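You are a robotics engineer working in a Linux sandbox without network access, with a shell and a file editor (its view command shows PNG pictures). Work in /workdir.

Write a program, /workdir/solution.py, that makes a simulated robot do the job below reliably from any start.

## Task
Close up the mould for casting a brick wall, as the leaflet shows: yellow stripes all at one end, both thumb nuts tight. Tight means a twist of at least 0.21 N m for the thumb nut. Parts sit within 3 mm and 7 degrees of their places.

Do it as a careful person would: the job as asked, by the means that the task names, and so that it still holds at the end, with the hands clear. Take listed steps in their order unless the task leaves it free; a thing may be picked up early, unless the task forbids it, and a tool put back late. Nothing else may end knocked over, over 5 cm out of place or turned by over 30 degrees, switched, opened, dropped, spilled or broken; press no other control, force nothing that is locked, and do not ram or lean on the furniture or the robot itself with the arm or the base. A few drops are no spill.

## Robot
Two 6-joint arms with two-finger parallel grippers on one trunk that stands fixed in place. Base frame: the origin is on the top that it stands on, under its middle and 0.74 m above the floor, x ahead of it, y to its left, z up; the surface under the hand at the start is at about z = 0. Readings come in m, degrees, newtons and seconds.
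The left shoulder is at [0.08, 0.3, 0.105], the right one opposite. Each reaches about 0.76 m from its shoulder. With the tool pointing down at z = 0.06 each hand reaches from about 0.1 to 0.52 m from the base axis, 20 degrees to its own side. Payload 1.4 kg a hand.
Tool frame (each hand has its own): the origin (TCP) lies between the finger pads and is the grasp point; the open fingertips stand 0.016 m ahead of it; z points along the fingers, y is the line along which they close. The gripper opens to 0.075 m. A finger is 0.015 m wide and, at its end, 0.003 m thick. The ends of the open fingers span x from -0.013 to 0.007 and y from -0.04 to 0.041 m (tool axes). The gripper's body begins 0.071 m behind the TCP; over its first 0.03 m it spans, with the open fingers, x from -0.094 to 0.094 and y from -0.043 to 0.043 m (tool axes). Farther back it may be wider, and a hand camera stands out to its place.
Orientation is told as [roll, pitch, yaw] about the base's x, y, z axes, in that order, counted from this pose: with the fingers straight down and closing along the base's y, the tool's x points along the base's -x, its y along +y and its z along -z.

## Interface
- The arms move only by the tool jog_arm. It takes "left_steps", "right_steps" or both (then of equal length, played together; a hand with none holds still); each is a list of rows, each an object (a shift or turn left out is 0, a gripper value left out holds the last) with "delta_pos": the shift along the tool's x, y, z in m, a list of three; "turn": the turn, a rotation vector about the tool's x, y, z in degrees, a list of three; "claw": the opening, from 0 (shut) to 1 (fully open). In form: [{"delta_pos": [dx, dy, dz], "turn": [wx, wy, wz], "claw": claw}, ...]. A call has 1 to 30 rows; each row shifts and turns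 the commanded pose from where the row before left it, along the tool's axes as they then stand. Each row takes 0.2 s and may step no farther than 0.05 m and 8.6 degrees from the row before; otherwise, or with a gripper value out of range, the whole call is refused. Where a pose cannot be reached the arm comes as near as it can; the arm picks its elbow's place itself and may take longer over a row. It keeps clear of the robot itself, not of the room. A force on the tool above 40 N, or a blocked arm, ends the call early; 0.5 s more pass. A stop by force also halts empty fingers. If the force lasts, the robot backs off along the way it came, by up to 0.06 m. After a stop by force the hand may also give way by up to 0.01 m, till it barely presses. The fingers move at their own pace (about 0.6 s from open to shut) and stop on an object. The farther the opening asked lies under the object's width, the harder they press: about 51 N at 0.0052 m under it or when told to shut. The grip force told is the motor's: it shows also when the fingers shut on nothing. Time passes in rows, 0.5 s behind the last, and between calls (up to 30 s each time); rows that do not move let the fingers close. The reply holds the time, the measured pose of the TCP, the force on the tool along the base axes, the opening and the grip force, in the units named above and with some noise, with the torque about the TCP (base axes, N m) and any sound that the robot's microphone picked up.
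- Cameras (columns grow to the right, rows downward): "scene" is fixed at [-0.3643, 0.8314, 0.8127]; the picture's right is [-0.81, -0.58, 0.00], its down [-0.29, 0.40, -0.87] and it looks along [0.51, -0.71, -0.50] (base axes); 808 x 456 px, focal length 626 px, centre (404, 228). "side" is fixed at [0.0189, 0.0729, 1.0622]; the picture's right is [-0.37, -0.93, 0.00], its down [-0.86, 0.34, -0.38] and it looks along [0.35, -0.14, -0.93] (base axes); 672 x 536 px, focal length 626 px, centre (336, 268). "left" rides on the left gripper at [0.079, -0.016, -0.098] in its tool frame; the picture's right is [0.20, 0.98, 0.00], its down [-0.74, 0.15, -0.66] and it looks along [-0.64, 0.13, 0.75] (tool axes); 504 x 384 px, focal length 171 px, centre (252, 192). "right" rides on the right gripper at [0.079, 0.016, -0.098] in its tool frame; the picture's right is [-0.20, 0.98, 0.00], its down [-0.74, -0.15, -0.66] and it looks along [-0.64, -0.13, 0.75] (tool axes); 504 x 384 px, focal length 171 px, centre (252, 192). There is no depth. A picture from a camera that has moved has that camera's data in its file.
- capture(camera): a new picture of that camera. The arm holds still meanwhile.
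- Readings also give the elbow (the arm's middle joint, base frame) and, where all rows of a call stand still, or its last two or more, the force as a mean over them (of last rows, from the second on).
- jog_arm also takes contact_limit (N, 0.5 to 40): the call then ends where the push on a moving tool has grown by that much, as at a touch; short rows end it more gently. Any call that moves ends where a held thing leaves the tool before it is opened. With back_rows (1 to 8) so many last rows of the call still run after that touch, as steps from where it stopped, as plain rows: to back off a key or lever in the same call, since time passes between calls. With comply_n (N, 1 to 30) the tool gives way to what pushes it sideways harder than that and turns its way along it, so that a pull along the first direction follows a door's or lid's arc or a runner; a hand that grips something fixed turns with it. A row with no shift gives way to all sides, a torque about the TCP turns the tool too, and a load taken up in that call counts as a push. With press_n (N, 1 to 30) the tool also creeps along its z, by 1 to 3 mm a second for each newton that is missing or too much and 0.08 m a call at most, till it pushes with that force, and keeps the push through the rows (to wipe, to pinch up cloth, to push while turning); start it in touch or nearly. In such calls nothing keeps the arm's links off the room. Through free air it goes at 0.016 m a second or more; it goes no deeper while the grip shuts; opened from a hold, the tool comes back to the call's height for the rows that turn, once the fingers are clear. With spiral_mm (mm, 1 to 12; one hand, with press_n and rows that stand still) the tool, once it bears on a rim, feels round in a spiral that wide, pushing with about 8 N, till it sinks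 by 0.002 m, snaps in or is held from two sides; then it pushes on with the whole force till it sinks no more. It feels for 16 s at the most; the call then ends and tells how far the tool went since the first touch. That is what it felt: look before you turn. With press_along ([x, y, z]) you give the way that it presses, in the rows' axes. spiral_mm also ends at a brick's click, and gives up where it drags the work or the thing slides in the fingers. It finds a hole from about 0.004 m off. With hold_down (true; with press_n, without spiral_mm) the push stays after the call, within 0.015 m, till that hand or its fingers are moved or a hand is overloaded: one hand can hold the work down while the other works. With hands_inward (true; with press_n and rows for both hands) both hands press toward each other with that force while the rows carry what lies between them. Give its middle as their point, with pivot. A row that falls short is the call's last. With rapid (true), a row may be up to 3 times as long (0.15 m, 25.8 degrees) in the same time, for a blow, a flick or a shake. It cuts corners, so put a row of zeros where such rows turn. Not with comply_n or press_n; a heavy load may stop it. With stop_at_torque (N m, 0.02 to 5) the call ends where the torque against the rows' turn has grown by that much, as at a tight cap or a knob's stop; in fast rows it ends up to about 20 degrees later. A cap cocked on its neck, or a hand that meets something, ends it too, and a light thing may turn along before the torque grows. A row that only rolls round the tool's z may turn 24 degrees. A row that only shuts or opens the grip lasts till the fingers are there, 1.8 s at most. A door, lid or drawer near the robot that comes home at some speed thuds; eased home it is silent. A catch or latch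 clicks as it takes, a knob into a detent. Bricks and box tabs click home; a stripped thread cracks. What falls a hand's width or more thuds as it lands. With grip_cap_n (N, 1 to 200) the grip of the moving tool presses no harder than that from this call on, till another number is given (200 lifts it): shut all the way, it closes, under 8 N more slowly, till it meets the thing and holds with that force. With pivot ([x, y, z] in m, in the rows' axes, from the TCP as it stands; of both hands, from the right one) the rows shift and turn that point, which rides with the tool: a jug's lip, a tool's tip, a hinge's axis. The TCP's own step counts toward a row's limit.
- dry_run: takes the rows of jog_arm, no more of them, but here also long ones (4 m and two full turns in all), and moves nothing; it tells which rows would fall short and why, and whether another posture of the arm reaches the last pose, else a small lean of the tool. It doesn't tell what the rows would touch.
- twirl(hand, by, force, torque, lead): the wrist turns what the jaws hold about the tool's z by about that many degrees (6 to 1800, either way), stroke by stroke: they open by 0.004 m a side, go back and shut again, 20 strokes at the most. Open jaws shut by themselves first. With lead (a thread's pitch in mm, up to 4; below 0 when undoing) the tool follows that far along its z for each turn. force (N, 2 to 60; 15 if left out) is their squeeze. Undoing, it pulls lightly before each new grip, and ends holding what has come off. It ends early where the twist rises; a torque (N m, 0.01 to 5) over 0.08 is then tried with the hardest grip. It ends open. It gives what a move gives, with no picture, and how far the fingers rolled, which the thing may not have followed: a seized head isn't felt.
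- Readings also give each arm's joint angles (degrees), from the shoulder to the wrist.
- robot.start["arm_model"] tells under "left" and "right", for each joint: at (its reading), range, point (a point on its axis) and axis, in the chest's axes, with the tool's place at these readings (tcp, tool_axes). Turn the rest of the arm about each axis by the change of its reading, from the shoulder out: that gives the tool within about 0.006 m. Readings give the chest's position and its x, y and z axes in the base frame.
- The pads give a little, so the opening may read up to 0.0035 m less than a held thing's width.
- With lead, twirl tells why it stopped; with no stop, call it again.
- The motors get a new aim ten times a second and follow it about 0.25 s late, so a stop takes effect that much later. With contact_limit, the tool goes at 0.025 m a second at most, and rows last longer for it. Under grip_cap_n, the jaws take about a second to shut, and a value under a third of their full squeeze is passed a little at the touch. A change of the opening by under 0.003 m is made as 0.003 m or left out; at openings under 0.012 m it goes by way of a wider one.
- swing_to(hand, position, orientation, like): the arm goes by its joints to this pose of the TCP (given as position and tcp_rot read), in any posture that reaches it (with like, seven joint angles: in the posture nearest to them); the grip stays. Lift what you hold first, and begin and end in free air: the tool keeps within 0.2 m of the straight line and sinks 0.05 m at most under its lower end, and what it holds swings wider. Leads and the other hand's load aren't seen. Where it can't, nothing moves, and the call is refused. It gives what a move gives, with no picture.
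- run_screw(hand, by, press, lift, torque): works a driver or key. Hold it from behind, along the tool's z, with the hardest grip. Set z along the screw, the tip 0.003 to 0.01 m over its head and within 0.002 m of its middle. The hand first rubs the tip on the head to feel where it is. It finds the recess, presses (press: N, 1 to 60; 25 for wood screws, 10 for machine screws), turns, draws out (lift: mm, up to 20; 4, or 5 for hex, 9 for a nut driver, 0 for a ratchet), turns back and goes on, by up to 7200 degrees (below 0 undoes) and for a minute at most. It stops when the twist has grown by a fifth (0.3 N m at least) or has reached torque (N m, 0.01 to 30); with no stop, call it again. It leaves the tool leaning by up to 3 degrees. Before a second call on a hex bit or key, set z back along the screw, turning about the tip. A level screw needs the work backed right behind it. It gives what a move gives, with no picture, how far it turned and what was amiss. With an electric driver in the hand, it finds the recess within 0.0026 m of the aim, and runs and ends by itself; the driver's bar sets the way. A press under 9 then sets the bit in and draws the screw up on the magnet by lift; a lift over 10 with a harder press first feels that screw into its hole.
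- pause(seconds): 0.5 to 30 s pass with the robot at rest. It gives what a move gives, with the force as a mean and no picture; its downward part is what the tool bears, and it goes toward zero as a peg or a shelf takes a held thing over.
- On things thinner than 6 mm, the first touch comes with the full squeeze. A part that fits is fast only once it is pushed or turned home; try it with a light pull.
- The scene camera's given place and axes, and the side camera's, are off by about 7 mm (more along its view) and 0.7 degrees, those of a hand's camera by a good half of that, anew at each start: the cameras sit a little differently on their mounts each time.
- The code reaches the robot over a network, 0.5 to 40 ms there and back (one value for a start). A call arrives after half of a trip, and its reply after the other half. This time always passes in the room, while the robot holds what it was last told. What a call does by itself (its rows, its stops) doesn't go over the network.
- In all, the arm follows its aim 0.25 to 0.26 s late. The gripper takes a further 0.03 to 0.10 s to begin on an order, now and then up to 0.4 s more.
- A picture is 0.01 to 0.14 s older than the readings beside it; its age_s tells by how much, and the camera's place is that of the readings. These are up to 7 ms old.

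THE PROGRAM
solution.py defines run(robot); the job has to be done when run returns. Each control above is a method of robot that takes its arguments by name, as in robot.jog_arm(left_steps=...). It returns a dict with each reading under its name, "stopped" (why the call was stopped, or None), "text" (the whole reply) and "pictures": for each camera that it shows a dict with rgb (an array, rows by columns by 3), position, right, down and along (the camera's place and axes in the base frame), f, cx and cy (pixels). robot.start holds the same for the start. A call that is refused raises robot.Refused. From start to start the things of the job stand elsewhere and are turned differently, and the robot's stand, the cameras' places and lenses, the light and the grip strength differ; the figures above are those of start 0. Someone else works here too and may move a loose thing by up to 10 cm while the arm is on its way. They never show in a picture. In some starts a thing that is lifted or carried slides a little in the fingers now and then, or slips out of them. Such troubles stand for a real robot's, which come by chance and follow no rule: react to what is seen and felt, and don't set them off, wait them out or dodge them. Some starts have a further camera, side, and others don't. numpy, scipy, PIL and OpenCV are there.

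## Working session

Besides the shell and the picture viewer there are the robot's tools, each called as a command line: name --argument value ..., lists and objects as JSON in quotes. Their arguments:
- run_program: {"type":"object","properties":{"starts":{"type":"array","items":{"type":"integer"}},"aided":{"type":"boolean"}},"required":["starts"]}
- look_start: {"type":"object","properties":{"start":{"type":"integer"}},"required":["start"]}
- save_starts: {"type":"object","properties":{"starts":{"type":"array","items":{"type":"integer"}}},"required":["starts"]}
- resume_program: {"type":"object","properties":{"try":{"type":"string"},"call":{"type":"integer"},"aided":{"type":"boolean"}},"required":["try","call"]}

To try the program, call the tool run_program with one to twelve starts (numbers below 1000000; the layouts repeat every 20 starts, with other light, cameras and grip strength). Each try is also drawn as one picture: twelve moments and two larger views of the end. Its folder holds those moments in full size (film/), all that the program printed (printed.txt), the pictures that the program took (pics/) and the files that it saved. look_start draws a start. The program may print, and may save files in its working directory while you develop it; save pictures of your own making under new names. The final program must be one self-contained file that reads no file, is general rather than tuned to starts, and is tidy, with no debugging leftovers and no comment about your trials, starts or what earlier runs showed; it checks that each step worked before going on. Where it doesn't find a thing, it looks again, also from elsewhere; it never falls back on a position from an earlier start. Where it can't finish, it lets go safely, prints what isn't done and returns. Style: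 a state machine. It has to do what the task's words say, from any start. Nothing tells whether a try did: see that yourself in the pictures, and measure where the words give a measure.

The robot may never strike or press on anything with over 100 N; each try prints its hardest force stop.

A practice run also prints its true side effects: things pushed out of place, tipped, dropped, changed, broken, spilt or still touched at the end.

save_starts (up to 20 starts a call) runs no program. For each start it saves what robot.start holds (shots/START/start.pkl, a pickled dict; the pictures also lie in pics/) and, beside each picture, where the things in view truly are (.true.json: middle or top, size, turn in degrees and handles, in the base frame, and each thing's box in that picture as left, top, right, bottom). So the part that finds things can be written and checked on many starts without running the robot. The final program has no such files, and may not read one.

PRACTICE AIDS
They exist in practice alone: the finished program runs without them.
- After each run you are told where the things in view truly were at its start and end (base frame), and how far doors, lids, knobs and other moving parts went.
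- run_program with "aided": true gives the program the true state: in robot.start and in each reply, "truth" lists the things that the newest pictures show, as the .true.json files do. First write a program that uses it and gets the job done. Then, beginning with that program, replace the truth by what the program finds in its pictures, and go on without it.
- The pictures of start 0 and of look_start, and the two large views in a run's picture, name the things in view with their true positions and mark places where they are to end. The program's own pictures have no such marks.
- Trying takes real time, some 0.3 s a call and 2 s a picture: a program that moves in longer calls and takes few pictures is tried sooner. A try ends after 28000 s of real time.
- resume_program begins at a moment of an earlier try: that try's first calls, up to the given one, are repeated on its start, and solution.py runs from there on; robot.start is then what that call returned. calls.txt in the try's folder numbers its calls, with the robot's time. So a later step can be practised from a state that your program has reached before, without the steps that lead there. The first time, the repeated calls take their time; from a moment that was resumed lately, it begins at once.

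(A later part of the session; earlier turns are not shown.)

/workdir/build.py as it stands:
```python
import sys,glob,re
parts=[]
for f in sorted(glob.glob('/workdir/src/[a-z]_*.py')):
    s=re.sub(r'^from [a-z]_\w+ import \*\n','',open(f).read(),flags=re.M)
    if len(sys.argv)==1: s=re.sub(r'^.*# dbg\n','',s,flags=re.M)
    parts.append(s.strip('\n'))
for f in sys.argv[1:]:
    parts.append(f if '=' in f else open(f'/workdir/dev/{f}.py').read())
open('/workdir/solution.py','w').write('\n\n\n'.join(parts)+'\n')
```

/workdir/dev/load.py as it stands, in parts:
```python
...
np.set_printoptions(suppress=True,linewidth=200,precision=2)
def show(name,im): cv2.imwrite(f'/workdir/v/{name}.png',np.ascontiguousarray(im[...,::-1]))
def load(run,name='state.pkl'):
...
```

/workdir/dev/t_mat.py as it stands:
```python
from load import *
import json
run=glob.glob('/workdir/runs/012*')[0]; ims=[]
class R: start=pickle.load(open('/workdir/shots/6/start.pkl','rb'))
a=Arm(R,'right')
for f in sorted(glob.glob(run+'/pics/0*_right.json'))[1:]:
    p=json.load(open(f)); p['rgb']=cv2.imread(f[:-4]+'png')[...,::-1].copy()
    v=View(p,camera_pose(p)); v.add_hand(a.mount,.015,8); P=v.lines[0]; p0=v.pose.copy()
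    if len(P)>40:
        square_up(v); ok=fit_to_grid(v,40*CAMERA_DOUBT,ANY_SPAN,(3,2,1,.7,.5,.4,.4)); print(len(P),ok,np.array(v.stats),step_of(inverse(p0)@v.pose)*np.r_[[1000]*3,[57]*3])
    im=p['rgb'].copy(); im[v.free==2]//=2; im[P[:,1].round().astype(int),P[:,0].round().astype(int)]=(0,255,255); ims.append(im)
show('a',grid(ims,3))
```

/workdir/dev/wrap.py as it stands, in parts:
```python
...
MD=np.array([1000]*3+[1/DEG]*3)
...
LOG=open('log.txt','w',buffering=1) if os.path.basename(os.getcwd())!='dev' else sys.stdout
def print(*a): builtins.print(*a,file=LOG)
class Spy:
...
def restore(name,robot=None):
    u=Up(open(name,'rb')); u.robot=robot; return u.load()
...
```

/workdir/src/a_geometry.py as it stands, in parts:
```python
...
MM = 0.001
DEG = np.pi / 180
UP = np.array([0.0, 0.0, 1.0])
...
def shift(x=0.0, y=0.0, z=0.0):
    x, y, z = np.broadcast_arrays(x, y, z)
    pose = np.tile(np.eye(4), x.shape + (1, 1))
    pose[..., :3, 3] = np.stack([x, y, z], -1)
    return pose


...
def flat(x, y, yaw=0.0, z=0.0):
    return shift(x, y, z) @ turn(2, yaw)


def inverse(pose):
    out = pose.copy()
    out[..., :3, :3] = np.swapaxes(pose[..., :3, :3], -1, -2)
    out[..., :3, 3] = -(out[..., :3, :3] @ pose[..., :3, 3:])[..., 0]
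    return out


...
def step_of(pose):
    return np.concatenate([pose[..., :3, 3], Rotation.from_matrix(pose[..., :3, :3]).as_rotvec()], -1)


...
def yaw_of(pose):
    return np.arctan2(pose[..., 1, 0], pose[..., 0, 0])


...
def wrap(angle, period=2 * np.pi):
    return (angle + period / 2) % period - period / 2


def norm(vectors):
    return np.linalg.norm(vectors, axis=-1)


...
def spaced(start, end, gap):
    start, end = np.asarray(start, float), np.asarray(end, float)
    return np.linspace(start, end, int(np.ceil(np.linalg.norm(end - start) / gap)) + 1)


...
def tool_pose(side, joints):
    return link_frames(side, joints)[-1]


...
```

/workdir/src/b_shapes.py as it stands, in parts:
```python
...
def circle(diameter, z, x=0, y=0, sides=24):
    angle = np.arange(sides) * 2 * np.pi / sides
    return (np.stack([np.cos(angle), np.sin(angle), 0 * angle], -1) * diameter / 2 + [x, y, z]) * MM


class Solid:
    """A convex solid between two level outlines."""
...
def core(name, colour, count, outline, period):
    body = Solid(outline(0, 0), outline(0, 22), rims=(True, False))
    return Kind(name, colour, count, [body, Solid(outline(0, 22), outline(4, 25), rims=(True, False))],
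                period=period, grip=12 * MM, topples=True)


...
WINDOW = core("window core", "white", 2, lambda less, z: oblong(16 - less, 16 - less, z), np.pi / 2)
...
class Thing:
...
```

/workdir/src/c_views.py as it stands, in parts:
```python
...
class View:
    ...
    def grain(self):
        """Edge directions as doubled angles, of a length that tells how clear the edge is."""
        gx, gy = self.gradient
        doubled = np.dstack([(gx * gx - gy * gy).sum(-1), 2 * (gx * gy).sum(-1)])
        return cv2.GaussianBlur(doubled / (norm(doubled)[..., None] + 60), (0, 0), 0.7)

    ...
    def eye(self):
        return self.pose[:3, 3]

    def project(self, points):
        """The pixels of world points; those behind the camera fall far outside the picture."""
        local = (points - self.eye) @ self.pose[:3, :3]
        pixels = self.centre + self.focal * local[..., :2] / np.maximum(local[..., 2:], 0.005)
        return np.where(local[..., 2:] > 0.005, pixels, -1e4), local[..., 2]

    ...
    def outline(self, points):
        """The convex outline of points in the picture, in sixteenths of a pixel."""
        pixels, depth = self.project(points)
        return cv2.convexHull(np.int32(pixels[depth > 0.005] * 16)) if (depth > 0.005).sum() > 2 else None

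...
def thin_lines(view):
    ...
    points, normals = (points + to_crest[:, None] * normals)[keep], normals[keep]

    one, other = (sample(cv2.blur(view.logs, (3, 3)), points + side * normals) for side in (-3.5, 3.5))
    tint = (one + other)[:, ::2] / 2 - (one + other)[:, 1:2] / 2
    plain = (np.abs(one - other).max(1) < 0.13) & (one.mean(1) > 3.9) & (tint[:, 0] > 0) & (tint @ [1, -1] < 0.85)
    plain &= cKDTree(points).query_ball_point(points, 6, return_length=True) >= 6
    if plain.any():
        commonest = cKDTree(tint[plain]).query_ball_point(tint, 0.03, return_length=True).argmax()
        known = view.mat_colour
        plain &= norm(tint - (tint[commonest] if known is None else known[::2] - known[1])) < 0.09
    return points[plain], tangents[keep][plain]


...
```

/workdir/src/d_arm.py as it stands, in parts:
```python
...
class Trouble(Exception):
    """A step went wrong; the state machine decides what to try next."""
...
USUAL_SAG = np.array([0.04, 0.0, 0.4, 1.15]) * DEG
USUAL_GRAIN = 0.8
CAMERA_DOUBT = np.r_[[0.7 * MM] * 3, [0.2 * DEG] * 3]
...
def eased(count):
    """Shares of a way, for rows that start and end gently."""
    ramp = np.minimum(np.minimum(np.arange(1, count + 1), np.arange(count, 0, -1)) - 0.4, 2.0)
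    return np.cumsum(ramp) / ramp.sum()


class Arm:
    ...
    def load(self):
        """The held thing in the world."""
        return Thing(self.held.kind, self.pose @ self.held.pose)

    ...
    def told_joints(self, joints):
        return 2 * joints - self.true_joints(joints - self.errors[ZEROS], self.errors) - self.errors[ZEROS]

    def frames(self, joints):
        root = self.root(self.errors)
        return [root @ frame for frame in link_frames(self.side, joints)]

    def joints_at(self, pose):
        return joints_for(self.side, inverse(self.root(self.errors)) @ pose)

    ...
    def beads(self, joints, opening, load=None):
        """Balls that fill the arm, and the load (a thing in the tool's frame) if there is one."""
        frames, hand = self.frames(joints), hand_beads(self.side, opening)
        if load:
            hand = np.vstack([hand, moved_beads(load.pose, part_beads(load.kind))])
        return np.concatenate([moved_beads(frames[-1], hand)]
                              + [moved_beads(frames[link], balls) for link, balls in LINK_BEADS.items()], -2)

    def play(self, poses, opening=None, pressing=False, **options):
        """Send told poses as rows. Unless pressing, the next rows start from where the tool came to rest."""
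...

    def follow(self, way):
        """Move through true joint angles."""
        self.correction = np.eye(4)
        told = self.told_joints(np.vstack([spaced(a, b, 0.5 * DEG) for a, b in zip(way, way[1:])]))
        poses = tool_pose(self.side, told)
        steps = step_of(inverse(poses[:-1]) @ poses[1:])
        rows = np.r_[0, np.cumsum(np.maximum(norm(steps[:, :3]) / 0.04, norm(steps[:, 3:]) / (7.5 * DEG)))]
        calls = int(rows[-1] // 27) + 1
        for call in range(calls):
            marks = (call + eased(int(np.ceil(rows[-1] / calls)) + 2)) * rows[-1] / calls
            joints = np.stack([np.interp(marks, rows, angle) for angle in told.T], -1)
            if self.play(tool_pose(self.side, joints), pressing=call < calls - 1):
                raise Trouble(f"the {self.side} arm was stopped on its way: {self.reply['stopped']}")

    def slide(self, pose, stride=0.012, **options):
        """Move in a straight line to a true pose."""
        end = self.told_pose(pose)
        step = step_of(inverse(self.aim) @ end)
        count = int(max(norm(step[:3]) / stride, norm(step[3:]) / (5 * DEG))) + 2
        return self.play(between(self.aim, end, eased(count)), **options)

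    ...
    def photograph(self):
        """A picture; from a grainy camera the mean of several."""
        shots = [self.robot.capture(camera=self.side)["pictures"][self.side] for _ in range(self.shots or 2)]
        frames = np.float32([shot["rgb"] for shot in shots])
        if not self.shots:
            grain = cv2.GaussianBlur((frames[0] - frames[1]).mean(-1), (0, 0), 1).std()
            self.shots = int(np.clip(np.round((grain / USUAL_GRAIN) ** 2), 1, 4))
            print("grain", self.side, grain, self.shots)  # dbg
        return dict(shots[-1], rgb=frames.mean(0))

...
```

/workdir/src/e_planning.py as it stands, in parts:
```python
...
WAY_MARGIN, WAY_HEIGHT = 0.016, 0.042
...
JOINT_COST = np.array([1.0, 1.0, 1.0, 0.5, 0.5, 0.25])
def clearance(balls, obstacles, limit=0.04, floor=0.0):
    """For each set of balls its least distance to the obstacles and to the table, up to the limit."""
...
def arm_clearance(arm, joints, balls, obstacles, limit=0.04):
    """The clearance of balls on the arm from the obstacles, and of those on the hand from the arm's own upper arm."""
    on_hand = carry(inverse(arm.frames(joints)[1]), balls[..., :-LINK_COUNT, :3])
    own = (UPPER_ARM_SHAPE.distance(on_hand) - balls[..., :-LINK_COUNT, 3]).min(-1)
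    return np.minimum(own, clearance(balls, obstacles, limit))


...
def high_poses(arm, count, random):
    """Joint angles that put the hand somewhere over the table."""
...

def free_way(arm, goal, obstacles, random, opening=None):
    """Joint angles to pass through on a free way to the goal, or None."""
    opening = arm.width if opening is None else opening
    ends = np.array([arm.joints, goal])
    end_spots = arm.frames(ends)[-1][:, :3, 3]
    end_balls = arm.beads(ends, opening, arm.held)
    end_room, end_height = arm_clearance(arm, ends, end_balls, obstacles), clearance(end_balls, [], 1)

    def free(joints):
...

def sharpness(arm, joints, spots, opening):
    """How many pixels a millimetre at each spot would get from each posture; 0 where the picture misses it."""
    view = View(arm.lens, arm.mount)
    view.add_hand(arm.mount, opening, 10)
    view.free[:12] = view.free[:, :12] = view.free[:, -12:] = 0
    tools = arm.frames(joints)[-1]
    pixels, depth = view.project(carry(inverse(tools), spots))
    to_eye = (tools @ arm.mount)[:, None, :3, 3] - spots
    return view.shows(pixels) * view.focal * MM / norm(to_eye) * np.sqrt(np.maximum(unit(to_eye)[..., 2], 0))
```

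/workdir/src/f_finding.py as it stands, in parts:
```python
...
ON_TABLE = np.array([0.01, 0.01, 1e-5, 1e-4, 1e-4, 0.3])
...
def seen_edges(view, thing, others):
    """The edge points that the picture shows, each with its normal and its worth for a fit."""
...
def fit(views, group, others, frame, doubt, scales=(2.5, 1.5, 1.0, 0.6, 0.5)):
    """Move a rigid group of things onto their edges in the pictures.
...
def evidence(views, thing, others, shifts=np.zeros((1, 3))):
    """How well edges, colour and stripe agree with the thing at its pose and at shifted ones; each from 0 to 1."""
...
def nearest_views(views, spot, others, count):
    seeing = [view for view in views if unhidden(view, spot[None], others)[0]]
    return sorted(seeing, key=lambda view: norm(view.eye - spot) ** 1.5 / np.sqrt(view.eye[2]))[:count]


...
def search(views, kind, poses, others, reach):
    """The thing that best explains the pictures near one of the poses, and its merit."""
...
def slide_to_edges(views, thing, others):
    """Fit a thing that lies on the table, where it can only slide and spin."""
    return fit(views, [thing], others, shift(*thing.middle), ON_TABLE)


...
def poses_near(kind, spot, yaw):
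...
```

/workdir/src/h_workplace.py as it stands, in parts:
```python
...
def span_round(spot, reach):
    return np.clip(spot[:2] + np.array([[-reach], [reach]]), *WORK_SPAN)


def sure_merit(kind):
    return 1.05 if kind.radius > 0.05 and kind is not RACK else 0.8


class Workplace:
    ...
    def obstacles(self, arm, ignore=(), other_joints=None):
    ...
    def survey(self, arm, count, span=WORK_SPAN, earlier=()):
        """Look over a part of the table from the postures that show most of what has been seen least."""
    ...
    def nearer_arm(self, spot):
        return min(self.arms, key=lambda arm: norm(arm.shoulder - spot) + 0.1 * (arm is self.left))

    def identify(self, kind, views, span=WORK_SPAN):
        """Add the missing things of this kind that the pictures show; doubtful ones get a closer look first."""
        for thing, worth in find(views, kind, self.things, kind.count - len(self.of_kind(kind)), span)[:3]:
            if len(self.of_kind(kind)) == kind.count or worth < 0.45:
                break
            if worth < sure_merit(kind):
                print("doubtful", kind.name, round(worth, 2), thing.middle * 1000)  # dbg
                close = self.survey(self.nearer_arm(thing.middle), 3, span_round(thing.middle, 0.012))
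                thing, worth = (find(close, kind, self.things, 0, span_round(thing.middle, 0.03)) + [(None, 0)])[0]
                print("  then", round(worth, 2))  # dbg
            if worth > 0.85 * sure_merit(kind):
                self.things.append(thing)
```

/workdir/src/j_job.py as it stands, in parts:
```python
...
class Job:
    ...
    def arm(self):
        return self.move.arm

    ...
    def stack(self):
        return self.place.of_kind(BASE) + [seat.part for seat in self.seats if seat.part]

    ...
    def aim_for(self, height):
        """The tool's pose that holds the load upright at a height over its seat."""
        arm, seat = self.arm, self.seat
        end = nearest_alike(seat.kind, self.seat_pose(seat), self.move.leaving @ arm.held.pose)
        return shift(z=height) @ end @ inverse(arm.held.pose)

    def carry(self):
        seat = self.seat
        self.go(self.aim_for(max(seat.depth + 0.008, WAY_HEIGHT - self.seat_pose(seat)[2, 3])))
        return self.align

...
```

```bash
cd /workdir; cat > dev/ck.py <<'E'
import sys,glob,re,os,subprocess
_s=''
for f in sorted(glob.glob('/workdir/src/[a-z]_*.py')): _s+=re.sub(r'^from [a-z]_\w+ import \*\n','',open(f).read(),flags=re.M)+'\n'
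open('/tmp/all.py','w').write(_s+open('/workdir/dev/wrap.py').read()); os.chdir('/workdir/dev')
exec(compile(open('/tmp/all.py').read(),'/tmp/all.py','exec'))
np.set_printoptions(precision=2)
def R(run): return sorted(glob.glob(f'/workdir/runs/{run}*'))[0]
def job_at(run,n): return restore(f'{R(run)}/ck/{n}.pkl')[0]
def nt(run,n): return restore(f'{R(run)}/nt/{n}.pkl')
def show(name,im): cv2.imwrite(f'/workdir/v/{name}.png',np.ascontiguousarray(im[...,::-1]))
def grid(ims,cols):
    h=max(i.shape[0] for i in ims); w=max(i.shape[1] for i in ims)
    ims=[np.pad(i,((0,h-i.shape[0]),(0,w-i.shape[1]),(0,0))) for i in ims]; ims+=[ims[0]*0]*(-len(ims)%cols)
    return np.vstack([np.hstack(ims[i:i+cols]) for i in range(0,len(ims),cols)])
def overlay(v,things,size=400,pad=12,others=(),dots=True,label='',box=None):
    if box is None:
        c=v.project(carry(things[0].pose,things[0].kind.corners))[0]; box=np.r_[c.min(0)-pad,c.max(0)+pad]
    x0,y0,x1,y1=np.clip(box,[0,0,4,4],[500,380,504,384]).astype(int); k=size/max(x1-x0,y1-y0,1)
    im=cv2.resize(np.uint8(v.rgb[y0:y1,x0:x1]),None,fx=k,fy=k,interpolation=cv2.INTER_CUBIC)
    for i,t in enumerate(things if dots else []):
        for q in (v.project(seen_edges(v,t,[*things,*others])[0])[0]-[x0,y0]+.5)*k-.5:
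            if 0<=q[0]<im.shape[1]-1 and 0<=q[1]<im.shape[0]-1: cv2.circle(im,(int(round(q[0])),int(round(q[1]))),int(k>5),(0,255,255) if i==0 else (255,0,255),-1)
    cv2.putText(im,label,(2,12),0,.45,(255,255,0),1); return im
def notes(run,ns,cols=4,**k): show('a',grid([overlay(v,T,label=f'{n} {tag}',**k) for n in ns for v,tag,T in [nt(run,n)]],cols))
def org(s): return np.r_[np.array({2:(0,-.3),3:(-.05,-.25),5:(0,-.2),6:(0,-.1),7:(-.05,0),9:(0,-.05),13:(-.1,-.1),15:(-.05,-.1),16:(-.1,0),19:(0,-.2)}.get(s%20,(0,0)))+[.235,.185],0]
E
cat > dev/q.py <<'E'
from ck import *
P=sorted(glob.glob(R('013')+'/pics/*right.png'))
I=[cv2.imread(p).astype(float).mean(2) for p in P]
for i in range(1,24):
    d=cv2.GaussianBlur(I[i]-I[i+1],(0,0),1); print(P[i][-13:-10],round(d.std(),2),round(1.48*np.median(abs(d-np.median(d))),2),round(d.mean(),1),end=' | ')
j=job_at('013',190); p=j.place; a=j.arm
seat=j.seat; T=j.aim_for(.032); g=a.joints_at(T); ends=np.array([a.joints,g]); B=a.beads(ends,a.width,a.held)
print(ends/DEG,arm_clearance(a,ends,B,p.obstacles(a))*1000,clearance(B,[],1)*1000)
w=Thing(WINDOW,flat(-.0622,-.0518,-41*DEG)); V=p.views
show('a',grid([overlay(v,[w],250,dots=d) for d in(0,1) for v in V[-5:-2]+nearest_views(V[:-5],w.middle,[],3)],6))
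E
cd dev; python3 q.py
```

```text
Traceback (most recent call last):
  File "/workdir/dev/q.py", line 5, in <module>
    d=cv2.GaussianBlur(I[i]-I[i+1],(0,0),1); print(P[i][-13:-10],round(d.std(),2),round(1.48*np.median(abs(d-np.median(d))),2),round(d.mean(),1),end=' | ')
                                             ~~~~~^^^^^^^^^^^^^^^^^^^^^^^^^^^^^^^^^^^^^^^^^^^^^^^^^^^^^^^^^^^^^^^^^^^^^^^^^^^^^^^^^^^^^^^^^^^^^^^^^^^^^^^^^
TypeError: print() got an unexpected keyword argument 'end'
```

View /workdir/v/a.png

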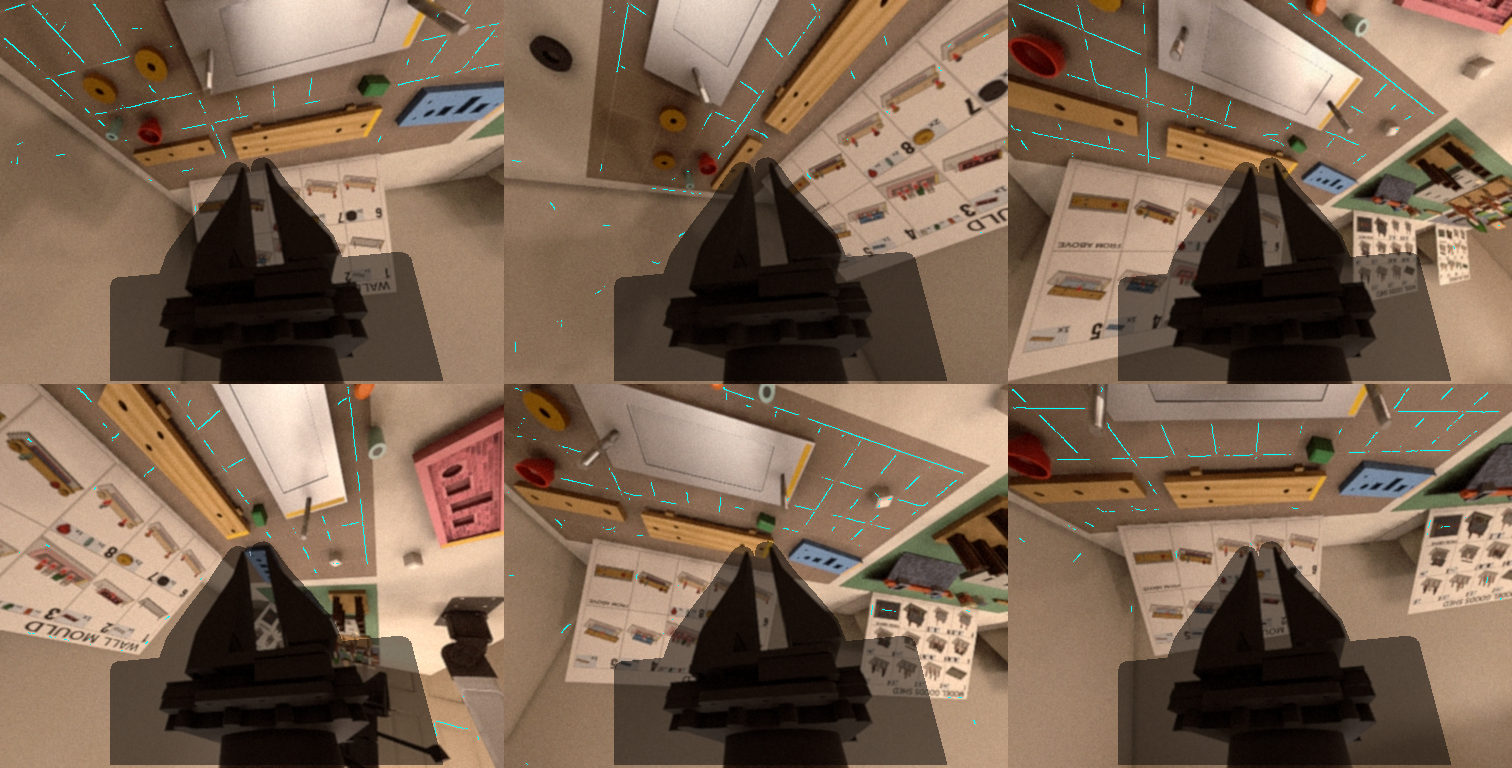

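```bash
cd /workdir; python3 - <<'E'
def sub(f,a,b,n=1):
    s=open(f).read(); assert a in s,(f,a); open(f,'w').write(s.replace(a,b,n))
sub('dev/wrap.py','def print(*a): builtins.print(*a,file=LOG)','def print(*a,**k): builtins.print(*a,file=LOG,**k)')
sub('src/c_views.py','''        known = view.mat_colour
        plain &= norm(tint - (tint[commonest] if known is None else known[::2] - known[1])) < 0.09
''','''        ground = one[commonest] if view.mat_colour is None else view.mat_colour
        shade = np.clip(ground[1] - one[:, 1], 0, 0.4)
        plain &= norm(tint - ground[::2] + ground[1]) < 0.09 + 0.35 * shade
''')
E
cd dev; python3 t_mat.py; python3 q.py
```

```text
900 True [751.     0.22   0.94   0.36] [-39.04  14.46  23.93   4.44   1.24  -0.11]
774 False [510.     0.25   0.77   0.63] [-11.63  17.69  34.13   3.88  -0.77  -1.69]
1019 True [865.     0.21   0.94   0.3 ] [-4.27 15.66 22.24  3.84  2.21  1.83]
548 True [431.     0.21   0.94   0.61] [-19.37   3.01  22.56   3.57   3.52   0.92]
999 False [393.     0.21   0.49   1.61] [ 42.62  -8.12 -12.01   3.4    2.26  -0.81]
986 True [798.     0.2    0.97   0.27] [ 1.55 -1.96 21.24  4.13  1.09 -0.63]
007 3.02 2.95 -6.3 | 008 42.83 29.41 8.3 | 011 3.04 2.91 -5.6 | 012 1.71 1.7 -0.0 | 013 2.82 2.8 5.8 | 014 52.8 53.28 -22.3 | 016 4.97 5.26 11.1 | 017 2.26 2.3 -3.5 | 018 4.01 4.24 8.4 | 019 54.86 44.25 -13.6 | 022 3.87 3.71 8.4 | 023 3.86 3.68 -8.3 | 024 2.32 2.33 3.7 | 025 55.26 41.63 14.0 | 027 3.27 3.26 -6.8 | 028 2.69 2.7 -5.3 | 029 4.61 4.41 10.7 | 030 44.42 32.7 -5.8 | 032 3.41 3.23 7.7 | 033 1.8 1.8 -1.6 | 034 4.17 3.81 9.5 | 035 53.97 49.31 -6.7 | 038 2.38 2.47 -3.8 | [[ 78.90   1.80 117.32  61.69  88.90 -27.43]
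 [ 27.57  -4.57 123.48  62.70  90.04 -63.79]] [33.07 15.20] [37.23 40.20]
```

View /workdir/v/a.png

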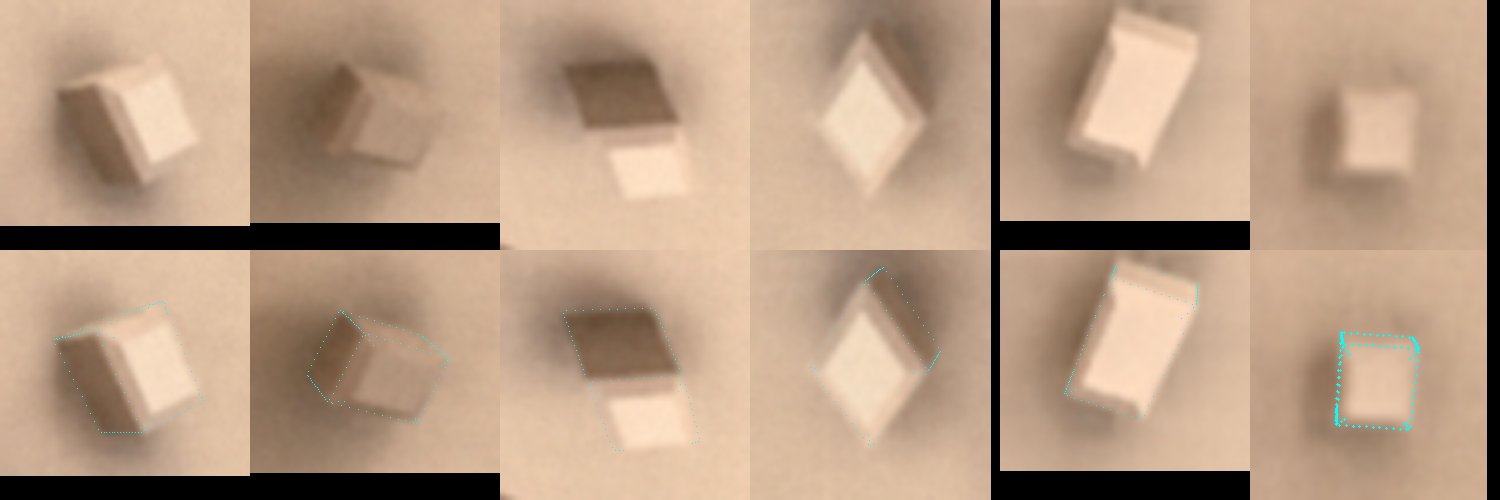

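```bash
cd /workdir; python3 - <<'E'
def sub(f,a,b,n=1):
    s=open(f).read(); assert a in s,(f,a); open(f,'w').write(s.replace(a,b,n))
sub('src/d_arm.py','''            grain = cv2.GaussianBlur((frames[0] - frames[1]).mean(-1), (0, 0), 1).std()
''','''            grain = cv2.GaussianBlur((frames[0] - frames[1] * frames[0].mean() / frames[1].mean()).mean(-1), (0, 0), 1).std()
''')
sub('src/c_views.py','(norm(doubled)[..., None] + 60)','(norm(doubled)[..., None] + 20)')
sub('src/b_shapes.py','Solid(outline(0, 22), outline(4, 25), rims=(True, False))','Solid(outline(0, 22), outline(4, 25))')
E
cat > dev/q.py <<'E'
from ck import *
P=sorted(glob.glob(R('013')+'/pics/*right.png'))
I=[cv2.imread(p).astype(float).mean(2) for p in P]
for i in range(3,14):
    d=cv2.GaussianBlur(I[i]-I[i+1]*I[i].mean()/I[i+1].mean(),(0,0),1); print(P[i][-13:-10],round(d.std(),2),end=' | ')
j=job_at('013',190); p=j.place; a=j.arm
w=Thing(WINDOW,flat(-.0622,-.0518,-41*DEG)); V=p.views
for v in V[-5:-2]+nearest_views(V[:-5],w.middle,[],3): print(evidence([v],w,[]).T,fit([v],[Thing(WINDOW,w.pose)],[],w.pose,ON_TABLE)[0])
seat=j.seat; T=j.aim_for(.032); g=a.joints_at(T); ends=np.array([a.joints,g])
for lift in (0,12,25,35):
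    raised = ends + (ends[::-1] - ends) * 0.04 + np.array([0, -1, 0, 0, 0, 0]) * lift*DEG
    way = np.vstack([ends[0], raised, ends[1]]); st=np.vstack([spaced(x, y, 6 * DEG) for x, y in zip(way, way[1:])]); B=a.beads(st,a.width,a.held)
    print(lift,(arm_clearance(a,st,B,p.obstacles(a))*1000).round().astype(int),(a.frames(st)[-1][:,2,3]*1000).round().astype(int)[[0,3,len(st)//2]])
E
cd dev; python3 q.py; python3 t_find.py 100 101 102 103 104 108 113 118 2>&1 | cut -c1-220
```

```text
011 2.09 | 012 1.71 | 013 1.84 | 014 45.85 | 016 2.47 | 017 1.71 | 018 1.85 | 019 51.78 | 022 1.81 | 023 1.69 | 024 1.74 | [[0.46 0.28 0.00]] 0.6728722682035281
[[0.33 0.00 0.00]] 0.6758994014743513
[[0.52 0.09 0.00]] 0.7432321756077744
[[0.53 0.50 0.00]] 0.5951259313169089
[[0.62 0.97 0.00]] 0.6422611184894094
[[0.55 0.22 0.00]] 0.5425041054925054
0 [33 35 35 19  6  1  1  2  0 -2 -9 -9  7  7 15] [60 61 62]
12 [33 36 38 40 40 40 37 32 28 18 12 10 11 11 14 14  8 11 15] [ 60 105 105]
25 [33 34 36 37 40 40 40 40 40 40 40 40 40 40 40 40 40 40 35 24 12 12 15] [ 60 116 151]
35 [33 34 35 37 40 40 35 35 34 33 32 31 30 29 28 27 26 25 25 34 40 29 16 12 15] [ 60 125 185]
100 24s LO152 UP144 |76 CL154 RA113 |85 BA138 PO90 |60 DO111 |36 VE103 |60 TH123 99 AI102 97 |58 CO116 105 |52 WI88 80 |69 
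101 25s LO154 UP156 |86 CL154 RA122 |90 BA150 PO119 |41 DO112 |49 VE121 |44 TH122 116 AI101 91 |54 CO122 116 |36 WI83 75 |66 
102 25s LO154 UP150 |63 CL155 RA119 |95 BA138 PO114 DO110 |38 VE116 |35 TH114 112 AI75 70 |68 CO115 114 |43 WI93 91 |30 
103 25s LO155 UP139 |77 CL156 RA125 |99 BA147 PO119 |60 DO109 |38 VE105 |29 TH127 124 AI106 86 |61 CO119 94 |67 WI78 77 |22 
104 27s LO152 UP139 |84 CL155 RA121 |90 BA147 PO115 |55 DO102 |43 VE118 |35 TH124 121 AI102 100 |59 CO118 117 |64 WI74 71 |49 
108 26s LO152 |91 UP156 |84 CL155 RA112 |106 BA148 PO118 |55 DO107 |45 VE115 |57 TH123 109 AI100 92 |57 CO118 111 |65 WI86 69 |28 
113 26s LO156 UP146 |70 CL156 RA121 |88 BA147 PO116 |52 DO108 |41 VE118 |28 TH117 78 AI99 64 |60 CO118 94 |41 WI80 67 |39 
118 26s LO156 UP139 |84 CL158 RA124 |91 BA146 PO101 DO94 |45 VE95 |34 TH124 121 |12 AI100 83 |63 CO117 108 |56 WI85 70 |49 
```

```bash
cd /workdir; python3 - <<'E'
def sub(f,a,b,n=1):
    s=open(f).read(); assert a in s,(f,a); open(f,'w').write(s.replace(a,b,n))
f='src/d_arm.py'
sub(f,'USUAL_GRAIN = 0.8','USUAL_GRAIN = 1.0')
s=open(f).read(); a=s.index('    def follow'); b=s.index('    def slide')
s=s[:a]+'''    def follow(self, way):
        """Move through true joint angles, slowing down at each."""
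        self.correction = np.eye(4)
        calls = [[]]
        for start, end in zip(way, way[1:]):
            told = self.told_joints(np.linspace(start, end, 200))
            poses = tool_pose(self.side, told)
            steps = step_of(inverse(poses[:-1]) @ poses[1:])
            rows = np.r_[0, np.cumsum(np.maximum(norm(steps[:, :3]) / 0.035, norm(steps[:, 3:]) / (7.5 * DEG)))]
            legs = int(rows[-1] // 27) + 1
            for leg in range(legs):
                marks = (leg + eased(int(np.ceil(rows[-1] / legs)) + 2)) * rows[-1] / legs
                if len(calls[-1]) + len(marks) > 30:
                    calls.append([])
                calls[-1] += list(tool_pose(self.side, np.stack([np.interp(marks, rows, angle) for angle in told.T], -1)))
        for poses in calls:
            if self.play(poses, pressing=poses is not calls[-1]):
                raise Trouble(f"the {self.side} arm was stopped on its way: {self.reply['stopped']}")

'''+s[b:]
open(f,'w').write(s)
f='src/e_planning.py'
s=open(f).read(); a=s.index('def free_way'); b=s.index('def sharpness')
s=s[:a]+'''def shortest_chain(nodes, passable):
    """The shortest chain of nodes from the first to the second whose links are all passable, or None."""
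    costs = norm((nodes[:, None] - nodes) * JOINT_COST)
    costs = costs + 0.1 * costs ** 2 + 0.1
    passed = set()
    for _ in range(150):
        lengths, before = dijkstra(costs, indices=1, return_predecessors=True)
        if np.isinf(lengths[0]):
            break
        chain = [0]
        while chain[-1] != 1:
            chain.append(before[chain[-1]])
        for a, b in zip(chain, chain[1:]):
            if (a, b) not in passed and not passable(spaced(nodes[a], nodes[b], 2 * DEG)).all():
                costs[a, b] = costs[b, a] = np.inf
                break
            passed.add((a, b))
        else:
            return nodes[chain]
    return None


def free_way(arm, goal, obstacles, random):
    """Joint angles to pass through on a free way to the goal, or None. Only near its ends may it be tight or low."""
    ends = np.array([arm.joints, goal])
    end_tools, end_balls = arm.frames(ends)[-1], arm.beads(ends, arm.width, arm.held)
    end_room, end_height = arm_clearance(arm, ends, end_balls, obstacles), clearance(end_balls, [], 1)

    def free(joints):
        from_ends = norm(arm.frames(joints)[-1][:, None, :3, 3] - end_tools[:, :3, 3])
        room = np.minimum((end_room - 0.3 * np.abs(end_room) - MM + 0.08 * from_ends).min(1), WAY_MARGIN)
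        height = np.minimum((end_height - 3 * MM + 0.2 * from_ends).min(1), WAY_HEIGHT)
        balls = arm.beads(joints, arm.width, arm.held)
        return (arm_clearance(arm, joints, balls, obstacles, WAY_MARGIN) >= room) & (clearance(balls, [], 1) >= height)

    above = [arm.joints_at(shift(z=height) @ end_tools) for height in (0.02, 0.045, 0.07, 0.1)]
    above += [ends - [0, lift * DEG, 0, 0, 0, 0] for lift in (5, 12, 22)]
    near_ends = np.repeat(ends, 80, 0) + random.normal(0, 1, (160, 6)) * np.array([7, 12, 10, 12, 5, 12]) * DEG
    along = ends[0] + random.random((160, 1)) * (goal - ends[0]) + random.normal([0, -0.3, 0, 0, 0, 0], 0.25, (160, 6))
    nodes = ends
    for more in (above, [near_ends, along, high_poses(arm, 400, random)]):
        more = np.vstack(more)
        more = more[arm.room(more) > DEG]
        nodes = np.vstack([nodes, more[free(more)]]) if len(more) else nodes
        way = shortest_chain(nodes, free)
        if way is not None:
            return way
    return None


'''+s[b:]
open(f,'w').write(s)
f='src/h_workplace.py'
s=open(f).read(); a=s.index('            if worth < sure_merit(kind):')
s=s[:a]+'''            if worth > sure_merit(kind) or self.confirm(thing):
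                self.things.append(thing)

    def confirm(self, thing):
        """Look at a thing closely from three sides; true if it is there."""
        close = self.survey(self.nearer_arm(thing.middle), 3, span_round(thing.middle, 0.012))
        poses = poses_near(thing.kind, thing.middle * [1, 1, 0] + UP * thing.kind.rest, yaw_of(thing.pose))
        best, worth = search(close, thing.kind, poses, self.things, 0.006)
        thing.pose = best.pose
        found, _ = slide_to_edges(close, thing, self.things)
        print("  confirm", thing.kind.name, thing.middle * 1000, round(worth, 2), round(found, 2))  # dbg
        return found > 0.5 and worth > (0.45 if thing.kind is WINDOW else 0.85 * sure_merit(thing.kind))
'''
open(f,'w').write(s)
E
cat > dev/q.py <<'E'
from ck import *
j=job_at('013',190); p=j.place; a=j.arm
g=a.joints_at(j.aim_for(.032)); t=time.time(); w=free_way(a,g,p.obstacles(a),p.random); print(w/DEG,time.time()-t)
E
cd dev; python3 q.py; cd ..;  python3 build.py wrap 'STOP=lambda j,s: s=="choose" and j.seats[1].part' 'RESUME=("013",190)'
```

```text
[[ 78.90   1.80 117.32  61.69  88.90 -27.43]
 [ 27.52  -5.35 101.28  85.68  90.04 -63.84]
 [ 27.57  -4.57 123.48  62.70  90.04 -63.79]] 0.636542797088623
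```

resume_program --try "013_start106" --call 190 --aided true

```text
start 106: the program ran to its end; ended at 208 s after 82 calls; force stops 0; side effects: none; picture: runs/014_start106/film.png
truly, at the start (base frame, m): mould clamp base middle [0.293, -0.234, 0.04], turned -89.0 degrees; lower mould half middle [0.142, -0.079, 0.009], turned -74.0 degrees; window core middle [0.283, 0.003, 0.013], turned 30.0 degrees; door core middle [0.37, -0.138, 0.013], turned -11.0 degrees; window core middle [0.173, 0.033, 0.013], turned -41.0 degrees; round vent core middle [0.225, -0.223, 0.013], turned -146.0 degrees; upper mould half middle [0.435, 0.014, 0.008], turned -98.0 degrees; plywood clamp plate middle [0.43, -0.225, 0.015], turned -90.0 degrees; pressure collar middle [0.132, -0.381, 0.005], turned -165.0 degrees; pressure collar middle [0.195, -0.38, 0.005], turned -16.0 degrees; pouring cup middle [0.359, -0.44, 0.018], turned -17.0 degrees; air riser middle [0.219, -0.18, 0.019], turned -175.0 degrees; air riser middle [0.346, -0.485, 0.019], turned -70.0 degrees; thumb nut middle [0.293, -0.393, 0.008], turned -113.0 degrees; thumb nut middle [0.303, -0.466, 0.008], turned -24.0 degrees; slate roof middle [0.43, 0.235, 0.026], turned -90.0 degrees
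truly, at the end (base frame, m): mould clamp base middle [0.293, -0.234, 0.04], turned -89.0 degrees; lower mould half middle [0.293, -0.234, 0.018], turned -89.0 degrees; window core middle [0.3, -0.198, 0.028], turned 1.0 degrees; door core middle [0.37, -0.138, 0.013], turned -11.0 degrees; window core middle [0.173, 0.033, 0.013], turned -41.0 degrees; round vent core middle [0.225, -0.223, 0.013], turned -146.0 degrees; upper mould half middle [0.435, 0.014, 0.008], turned -98.0 degrees; plywood clamp plate middle [0.43, -0.225, 0.015], turned -90.0 degrees; pressure collar middle [0.132, -0.381, 0.005], turned -165.0 degrees; pressure collar middle [0.195, -0.38, 0.005], turned -16.0 degrees; pouring cup middle [0.359, -0.44, 0.018], turned -17.0 degrees; air riser middle [0.219, -0.18, 0.019], turned -175.0 degrees; air riser middle [0.346, -0.485, 0.019], turned -70.0 degrees; thumb nut middle [0.293, -0.393, 0.008], turned -113.0 degrees; thumb nut middle [0.303, -0.466, 0.008], turned -24.0 degrees; grooved timber post middle [0.26, 0.273, 0.041], turned -90.0 degrees
```

```bash
cd /workdir; cat runs/014*/log.txt
```

```text
[190 0s] carry
[191 169s] align
  195 sight 0.93 0.63 [-0.1 -1.1] [-0.2 -0.3  0.5  0.1 -0.1  0.1] [-0.9  0.6 32.5 -0.1  0.6 -0.2]
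  200 sight 0.94 0.61 [0.1 0.2] [ 0.2  0.3  0.2  0.1  0.7 -0.1] [ 1.1 -1.4  5.9 -0.2 -0.5 -0.0]
  205 sight 0.91 0.60 [0.1 0.2] [ 0.3 -0.2  0.4  0.1 -0.6  0.0] [ 0.3 -0.0  4.3  0.2  0.1  0.3]
  210 sight 0.94 0.64 [-0.0  0.5] [-0.4  0.2 -0.2  0.0 -0.3  0.0] [-0.4  1.5  6.0  0.3  0.7  0.1]
  215 sight 0.95 0.61 [-0.0 -0.5] [-0.3 -0.2  0.1  0.0  0.4 -0.0] [ 1.0 -0.1  4.1 -0.1 -0.3 -0.3]
[215 175s] insert
  down -2: 0.3 [-0.1 -0.9  3.7]
  220 sight 0.94 0.63 [0.1 0.7] [ 0.6 -0.1 -0.1 -0.0  0.0  0.0] [-0.1 -0.6  1.0 -0.1 -0.3  0.1]
[220 177s] release
  227 released 0.91 [ 0.6  0.1 -0.0 -0.0 -0.0 -0.2]
[227 182s] choose
== window core right 0.0 lean 0
[227 182s] approach
  233 approach 0.49 0.66 [-0.1 -0.1  0.0]
[233 187s] grip
  at grasp [-0.1  0.0 -1.5 -0.1 -0.1  0.4]
  239 grip 0.71 w15.1 [ 1.0  0.7 -0.0] [-1.8 -0.7 29.5]
[240 193s] carry
[241 197s] align
  245 sight 0.79 0.72 [-0.5  0.2] [ 0.2 -0.4 -0.0  0.0  0.6  0.0] [ 0.1 -0.3 23.8  0.0  0.6  0.3]
  250 sight 0.80 0.77 [0.1 0.0] [-0.4 -0.1 -0.0 -0.0 -1.3  0.0] [ 0.8 -0.4  5.9  0.2 -1.0 -0.1]
  255 sight 0.80 0.76 [0.0 0.0] [ 0.1 -0.1  0.1 -0.1 -0.7  0.0] [ 0.9 -0.3  5.3 -0.1 -1.3 -0.1]
  260 sight 0.81 0.74 [-0.0 -0.0] [ 0.4 -0.3  0.1  0.0 -0.5  0.0] [ 0.1  0.3  5.9 -0.3 -0.4 -0.1]
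[260 201s] insert
  down -2: 1.2 [ 2.2  1.4 12.9]
  265 sight 0.78 0.70 [-0.0  0.1] [ 0.2 -0.1  0.1 -0.0  0.3  0.0] [-0.8  0.3  1.8  0.3 -0.1 -0.3]
[265 203s] release
  272 released 0.41 [ 0.7  0.7  0.1  0.0  0.0 -0.4]
[272 208s] choose
END 272 calls 207.5 s; real 48
```

```bash
cd /workdir/dev; cat > q.py <<'E'
from ck import *
ims=[overlay(v,T,750,label=f'{n} {tag}') for n in (215,227) for v,tag,T in [nt('014',n)]]
ims2=[overlay(v,T,375,pad=22,label=f'{n} {tag}') for n in (239,260,265,272) for v,tag,T in [nt('014',n)]]
show('a',grid([grid(ims,2),grid(ims2,4)],1))
E
python3 q.py
```

```text
(no output)
```

View /workdir/v/a.png

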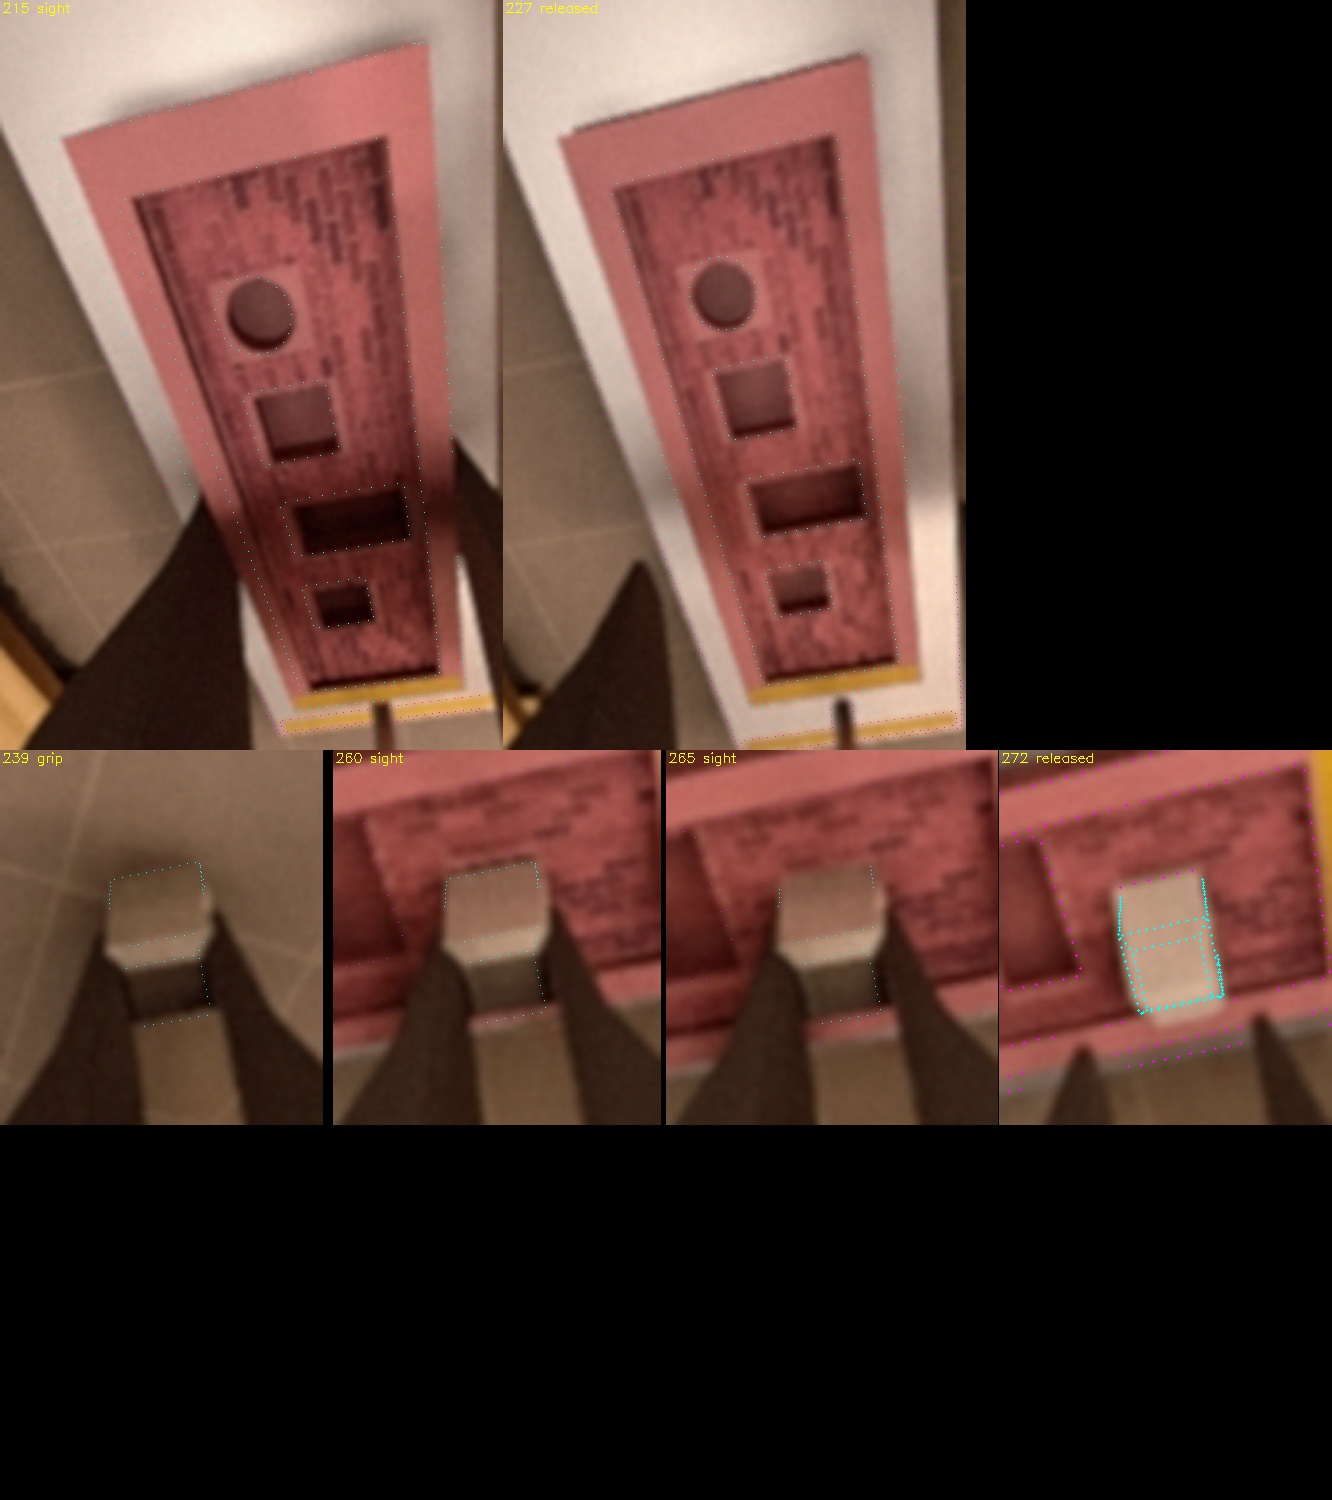

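```bash
cd /workdir/dev; ls ../runs/014*/film ../runs/014*/pics | tail -40 | tr '\n' ' '; cat > q.py <<'E'
from ck import *
T=pickle.load(open(R('014')+'/truths.pkl','rb'))
for n,L in T[3::4]:
    print(n,[(t['name'][:3],(np.array(t['centre'])*1000).astype(int).tolist(),t['tilt'],t['foot_top_z']) for t in L if t['name'][:3] in('low','win') and abs(t['centre'][0]-.295)<.02])
E
python3 q.py
```

```text
271_right.json 271_right.png 272_right.json 272_right.png 273_right.json 273_right.png 274_right.json 274_right.png 276_right.json 276_right.png 277_right.json 277_right.png 278_right.json 278_right.png 279_right.json 279_right.png 281_right.json 281_right.png 282_right.json 282_right.png 283_right.json 283_right.png 284_right.json 284_right.png 287_right.json 287_right.png 288_right.json 288_right.png 289_right.json 289_right.png 290_right.json 290_right.png 294_right.json 294_right.png 295_right.json 295_right.png 296_right.json 296_right.png 297_right.json 297_right.png 195 [('low', [292, -234, 52], 0, [0.042, 0.061]), ('win', [283, 3, 13], 0, [0.0, 0.025])]
200 [('low', [290, -235, 25], 0, [0.016, 0.034]), ('win', [283, 3, 13], 0, [0.0, 0.025])]
205 [('low', [292, -235, 24], 0, [0.015, 0.033]), ('win', [283, 3, 13], 0, [0.0, 0.025])]
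210 [('low', [293, -234, 25], 0, [0.016, 0.035]), ('win', [283, 3, 13], 0, [0.0, 0.025])]
215 [('low', [292, -235, 24], 0, [0.014, 0.033]), ('win', [283, 3, 13], 0, [0.0, 0.025])]
220 [('low', [291, -234, 20], 0, [0.011, 0.03]), ('win', [283, 3, 13], 0, [0.0, 0.025])]
227 [('low', [293, -234, 18], 0, [0.009, 0.027]), ('win', [283, 3, 13], 0, [0.0, 0.025])]
233 [('low', [293, -234, 18], 0, [0.009, 0.027]), ('win', [283, 3, 13], 0, [0.0, 0.025])]
239 [('low', [293, -234, 18], 0, [0.009, 0.027]), ('win', [284, 4, 13], 0, [0.0, 0.025])]
245 [('low', [293, -234, 18], 0, [0.009, 0.027]), ('win', [296, -198, 55], 0, [0.043, 0.068])]
250 [('low', [293, -234, 18], 0, [0.009, 0.027]), ('win', [296, -198, 38], 0, [0.025, 0.05])]
255 [('low', [293, -234, 18], 0, [0.009, 0.027]), ('win', [296, -198, 37], 0, [0.025, 0.05])]
260 [('low', [293, -234, 18], 0, [0.009, 0.027]), ('win', [295, -197, 38], 2, [0.025, 0.051])]
265 [('low', [293, -234, 18], 0, [0.009, 0.027]), ('win', [295, -197, 34], 2, [0.021, 0.047])]
272 [('low', [293, -234, 18], 0, [0.009, 0.027]), ('win', [300, -198, 28], 43, [0.014, 0.043])]
```

```bash
cd /workdir/dev; cat > q.py <<'E'
from ck import *
T=dict(pickle.load(open(R('013')+'/truths.pkl','rb')))
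for n in (183,189): print([(t['centre'],t['yaw'],t['tilt']) for t in T[n] if t['name'][:3]=='low'])
ims=[]
for n in (183,189):
    v,tag,Th=nt('013',n); t=Th[0]; print(t.middle*1000+org(6)*1000,yaw_of(t.pose)/DEG,v.stats if hasattr(v,'stats') else '',step_of(v.arm.correction)*MD)
    ims.append(overlay(v,Th,600))
P=t.pose; print(fit([v],[t],[],P,np.r_[[.003]*3,[.03]*3],(5,4,3,2,1.5,1,.7,.5,.5)),step_of(inverse(P)@t.pose)*MD)
ims.append(overlay(v,Th,600)); a=v.arm; print(a.errors[:3]*1000,a.errors[3:15]/DEG,a.errors[15:]*MD)
show('a',grid(ims,3))
E
python3 q.py
```

```text
[([0.142, -0.079, 0.009], -74.0, 0)]
[([0.141, -0.079, 0.009], -74.0, 0)]
[141.64 -78.87   8.99] -73.98974628952962 (np.int64(845), np.float64(0.15898662548481107), np.float64(0.9929494712103408), np.float64(0.316742602917818)) [-1.01 -1.02 -0.41 -0.04  0.22  0.06]
[142.79 -78.59   8.99] -74.08173643563401 (np.int64(875), np.float64(0.13718594270296772), np.float64(0.9943181818181818), np.float64(0.31801468361745117)) [-1.97 -0.61 -0.44 -0.07  0.20  0.30]
(np.float64(0.7498045060142113), array([0.00, 0.00, 0.00, 0.01, 0.00, 0.00])) [-0.21 -2.86 -2.28 -8.17  0.22  0.25]
[ 0.02  0.07 -6.05] [ 0.64 -1.49 -0.05  0.41  0.58  4.48 -0.76 -1.47  0.02  0.02 -0.05 -0.05] [-3.95  3.10  2.75 -0.15  0.34  0.37]
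```

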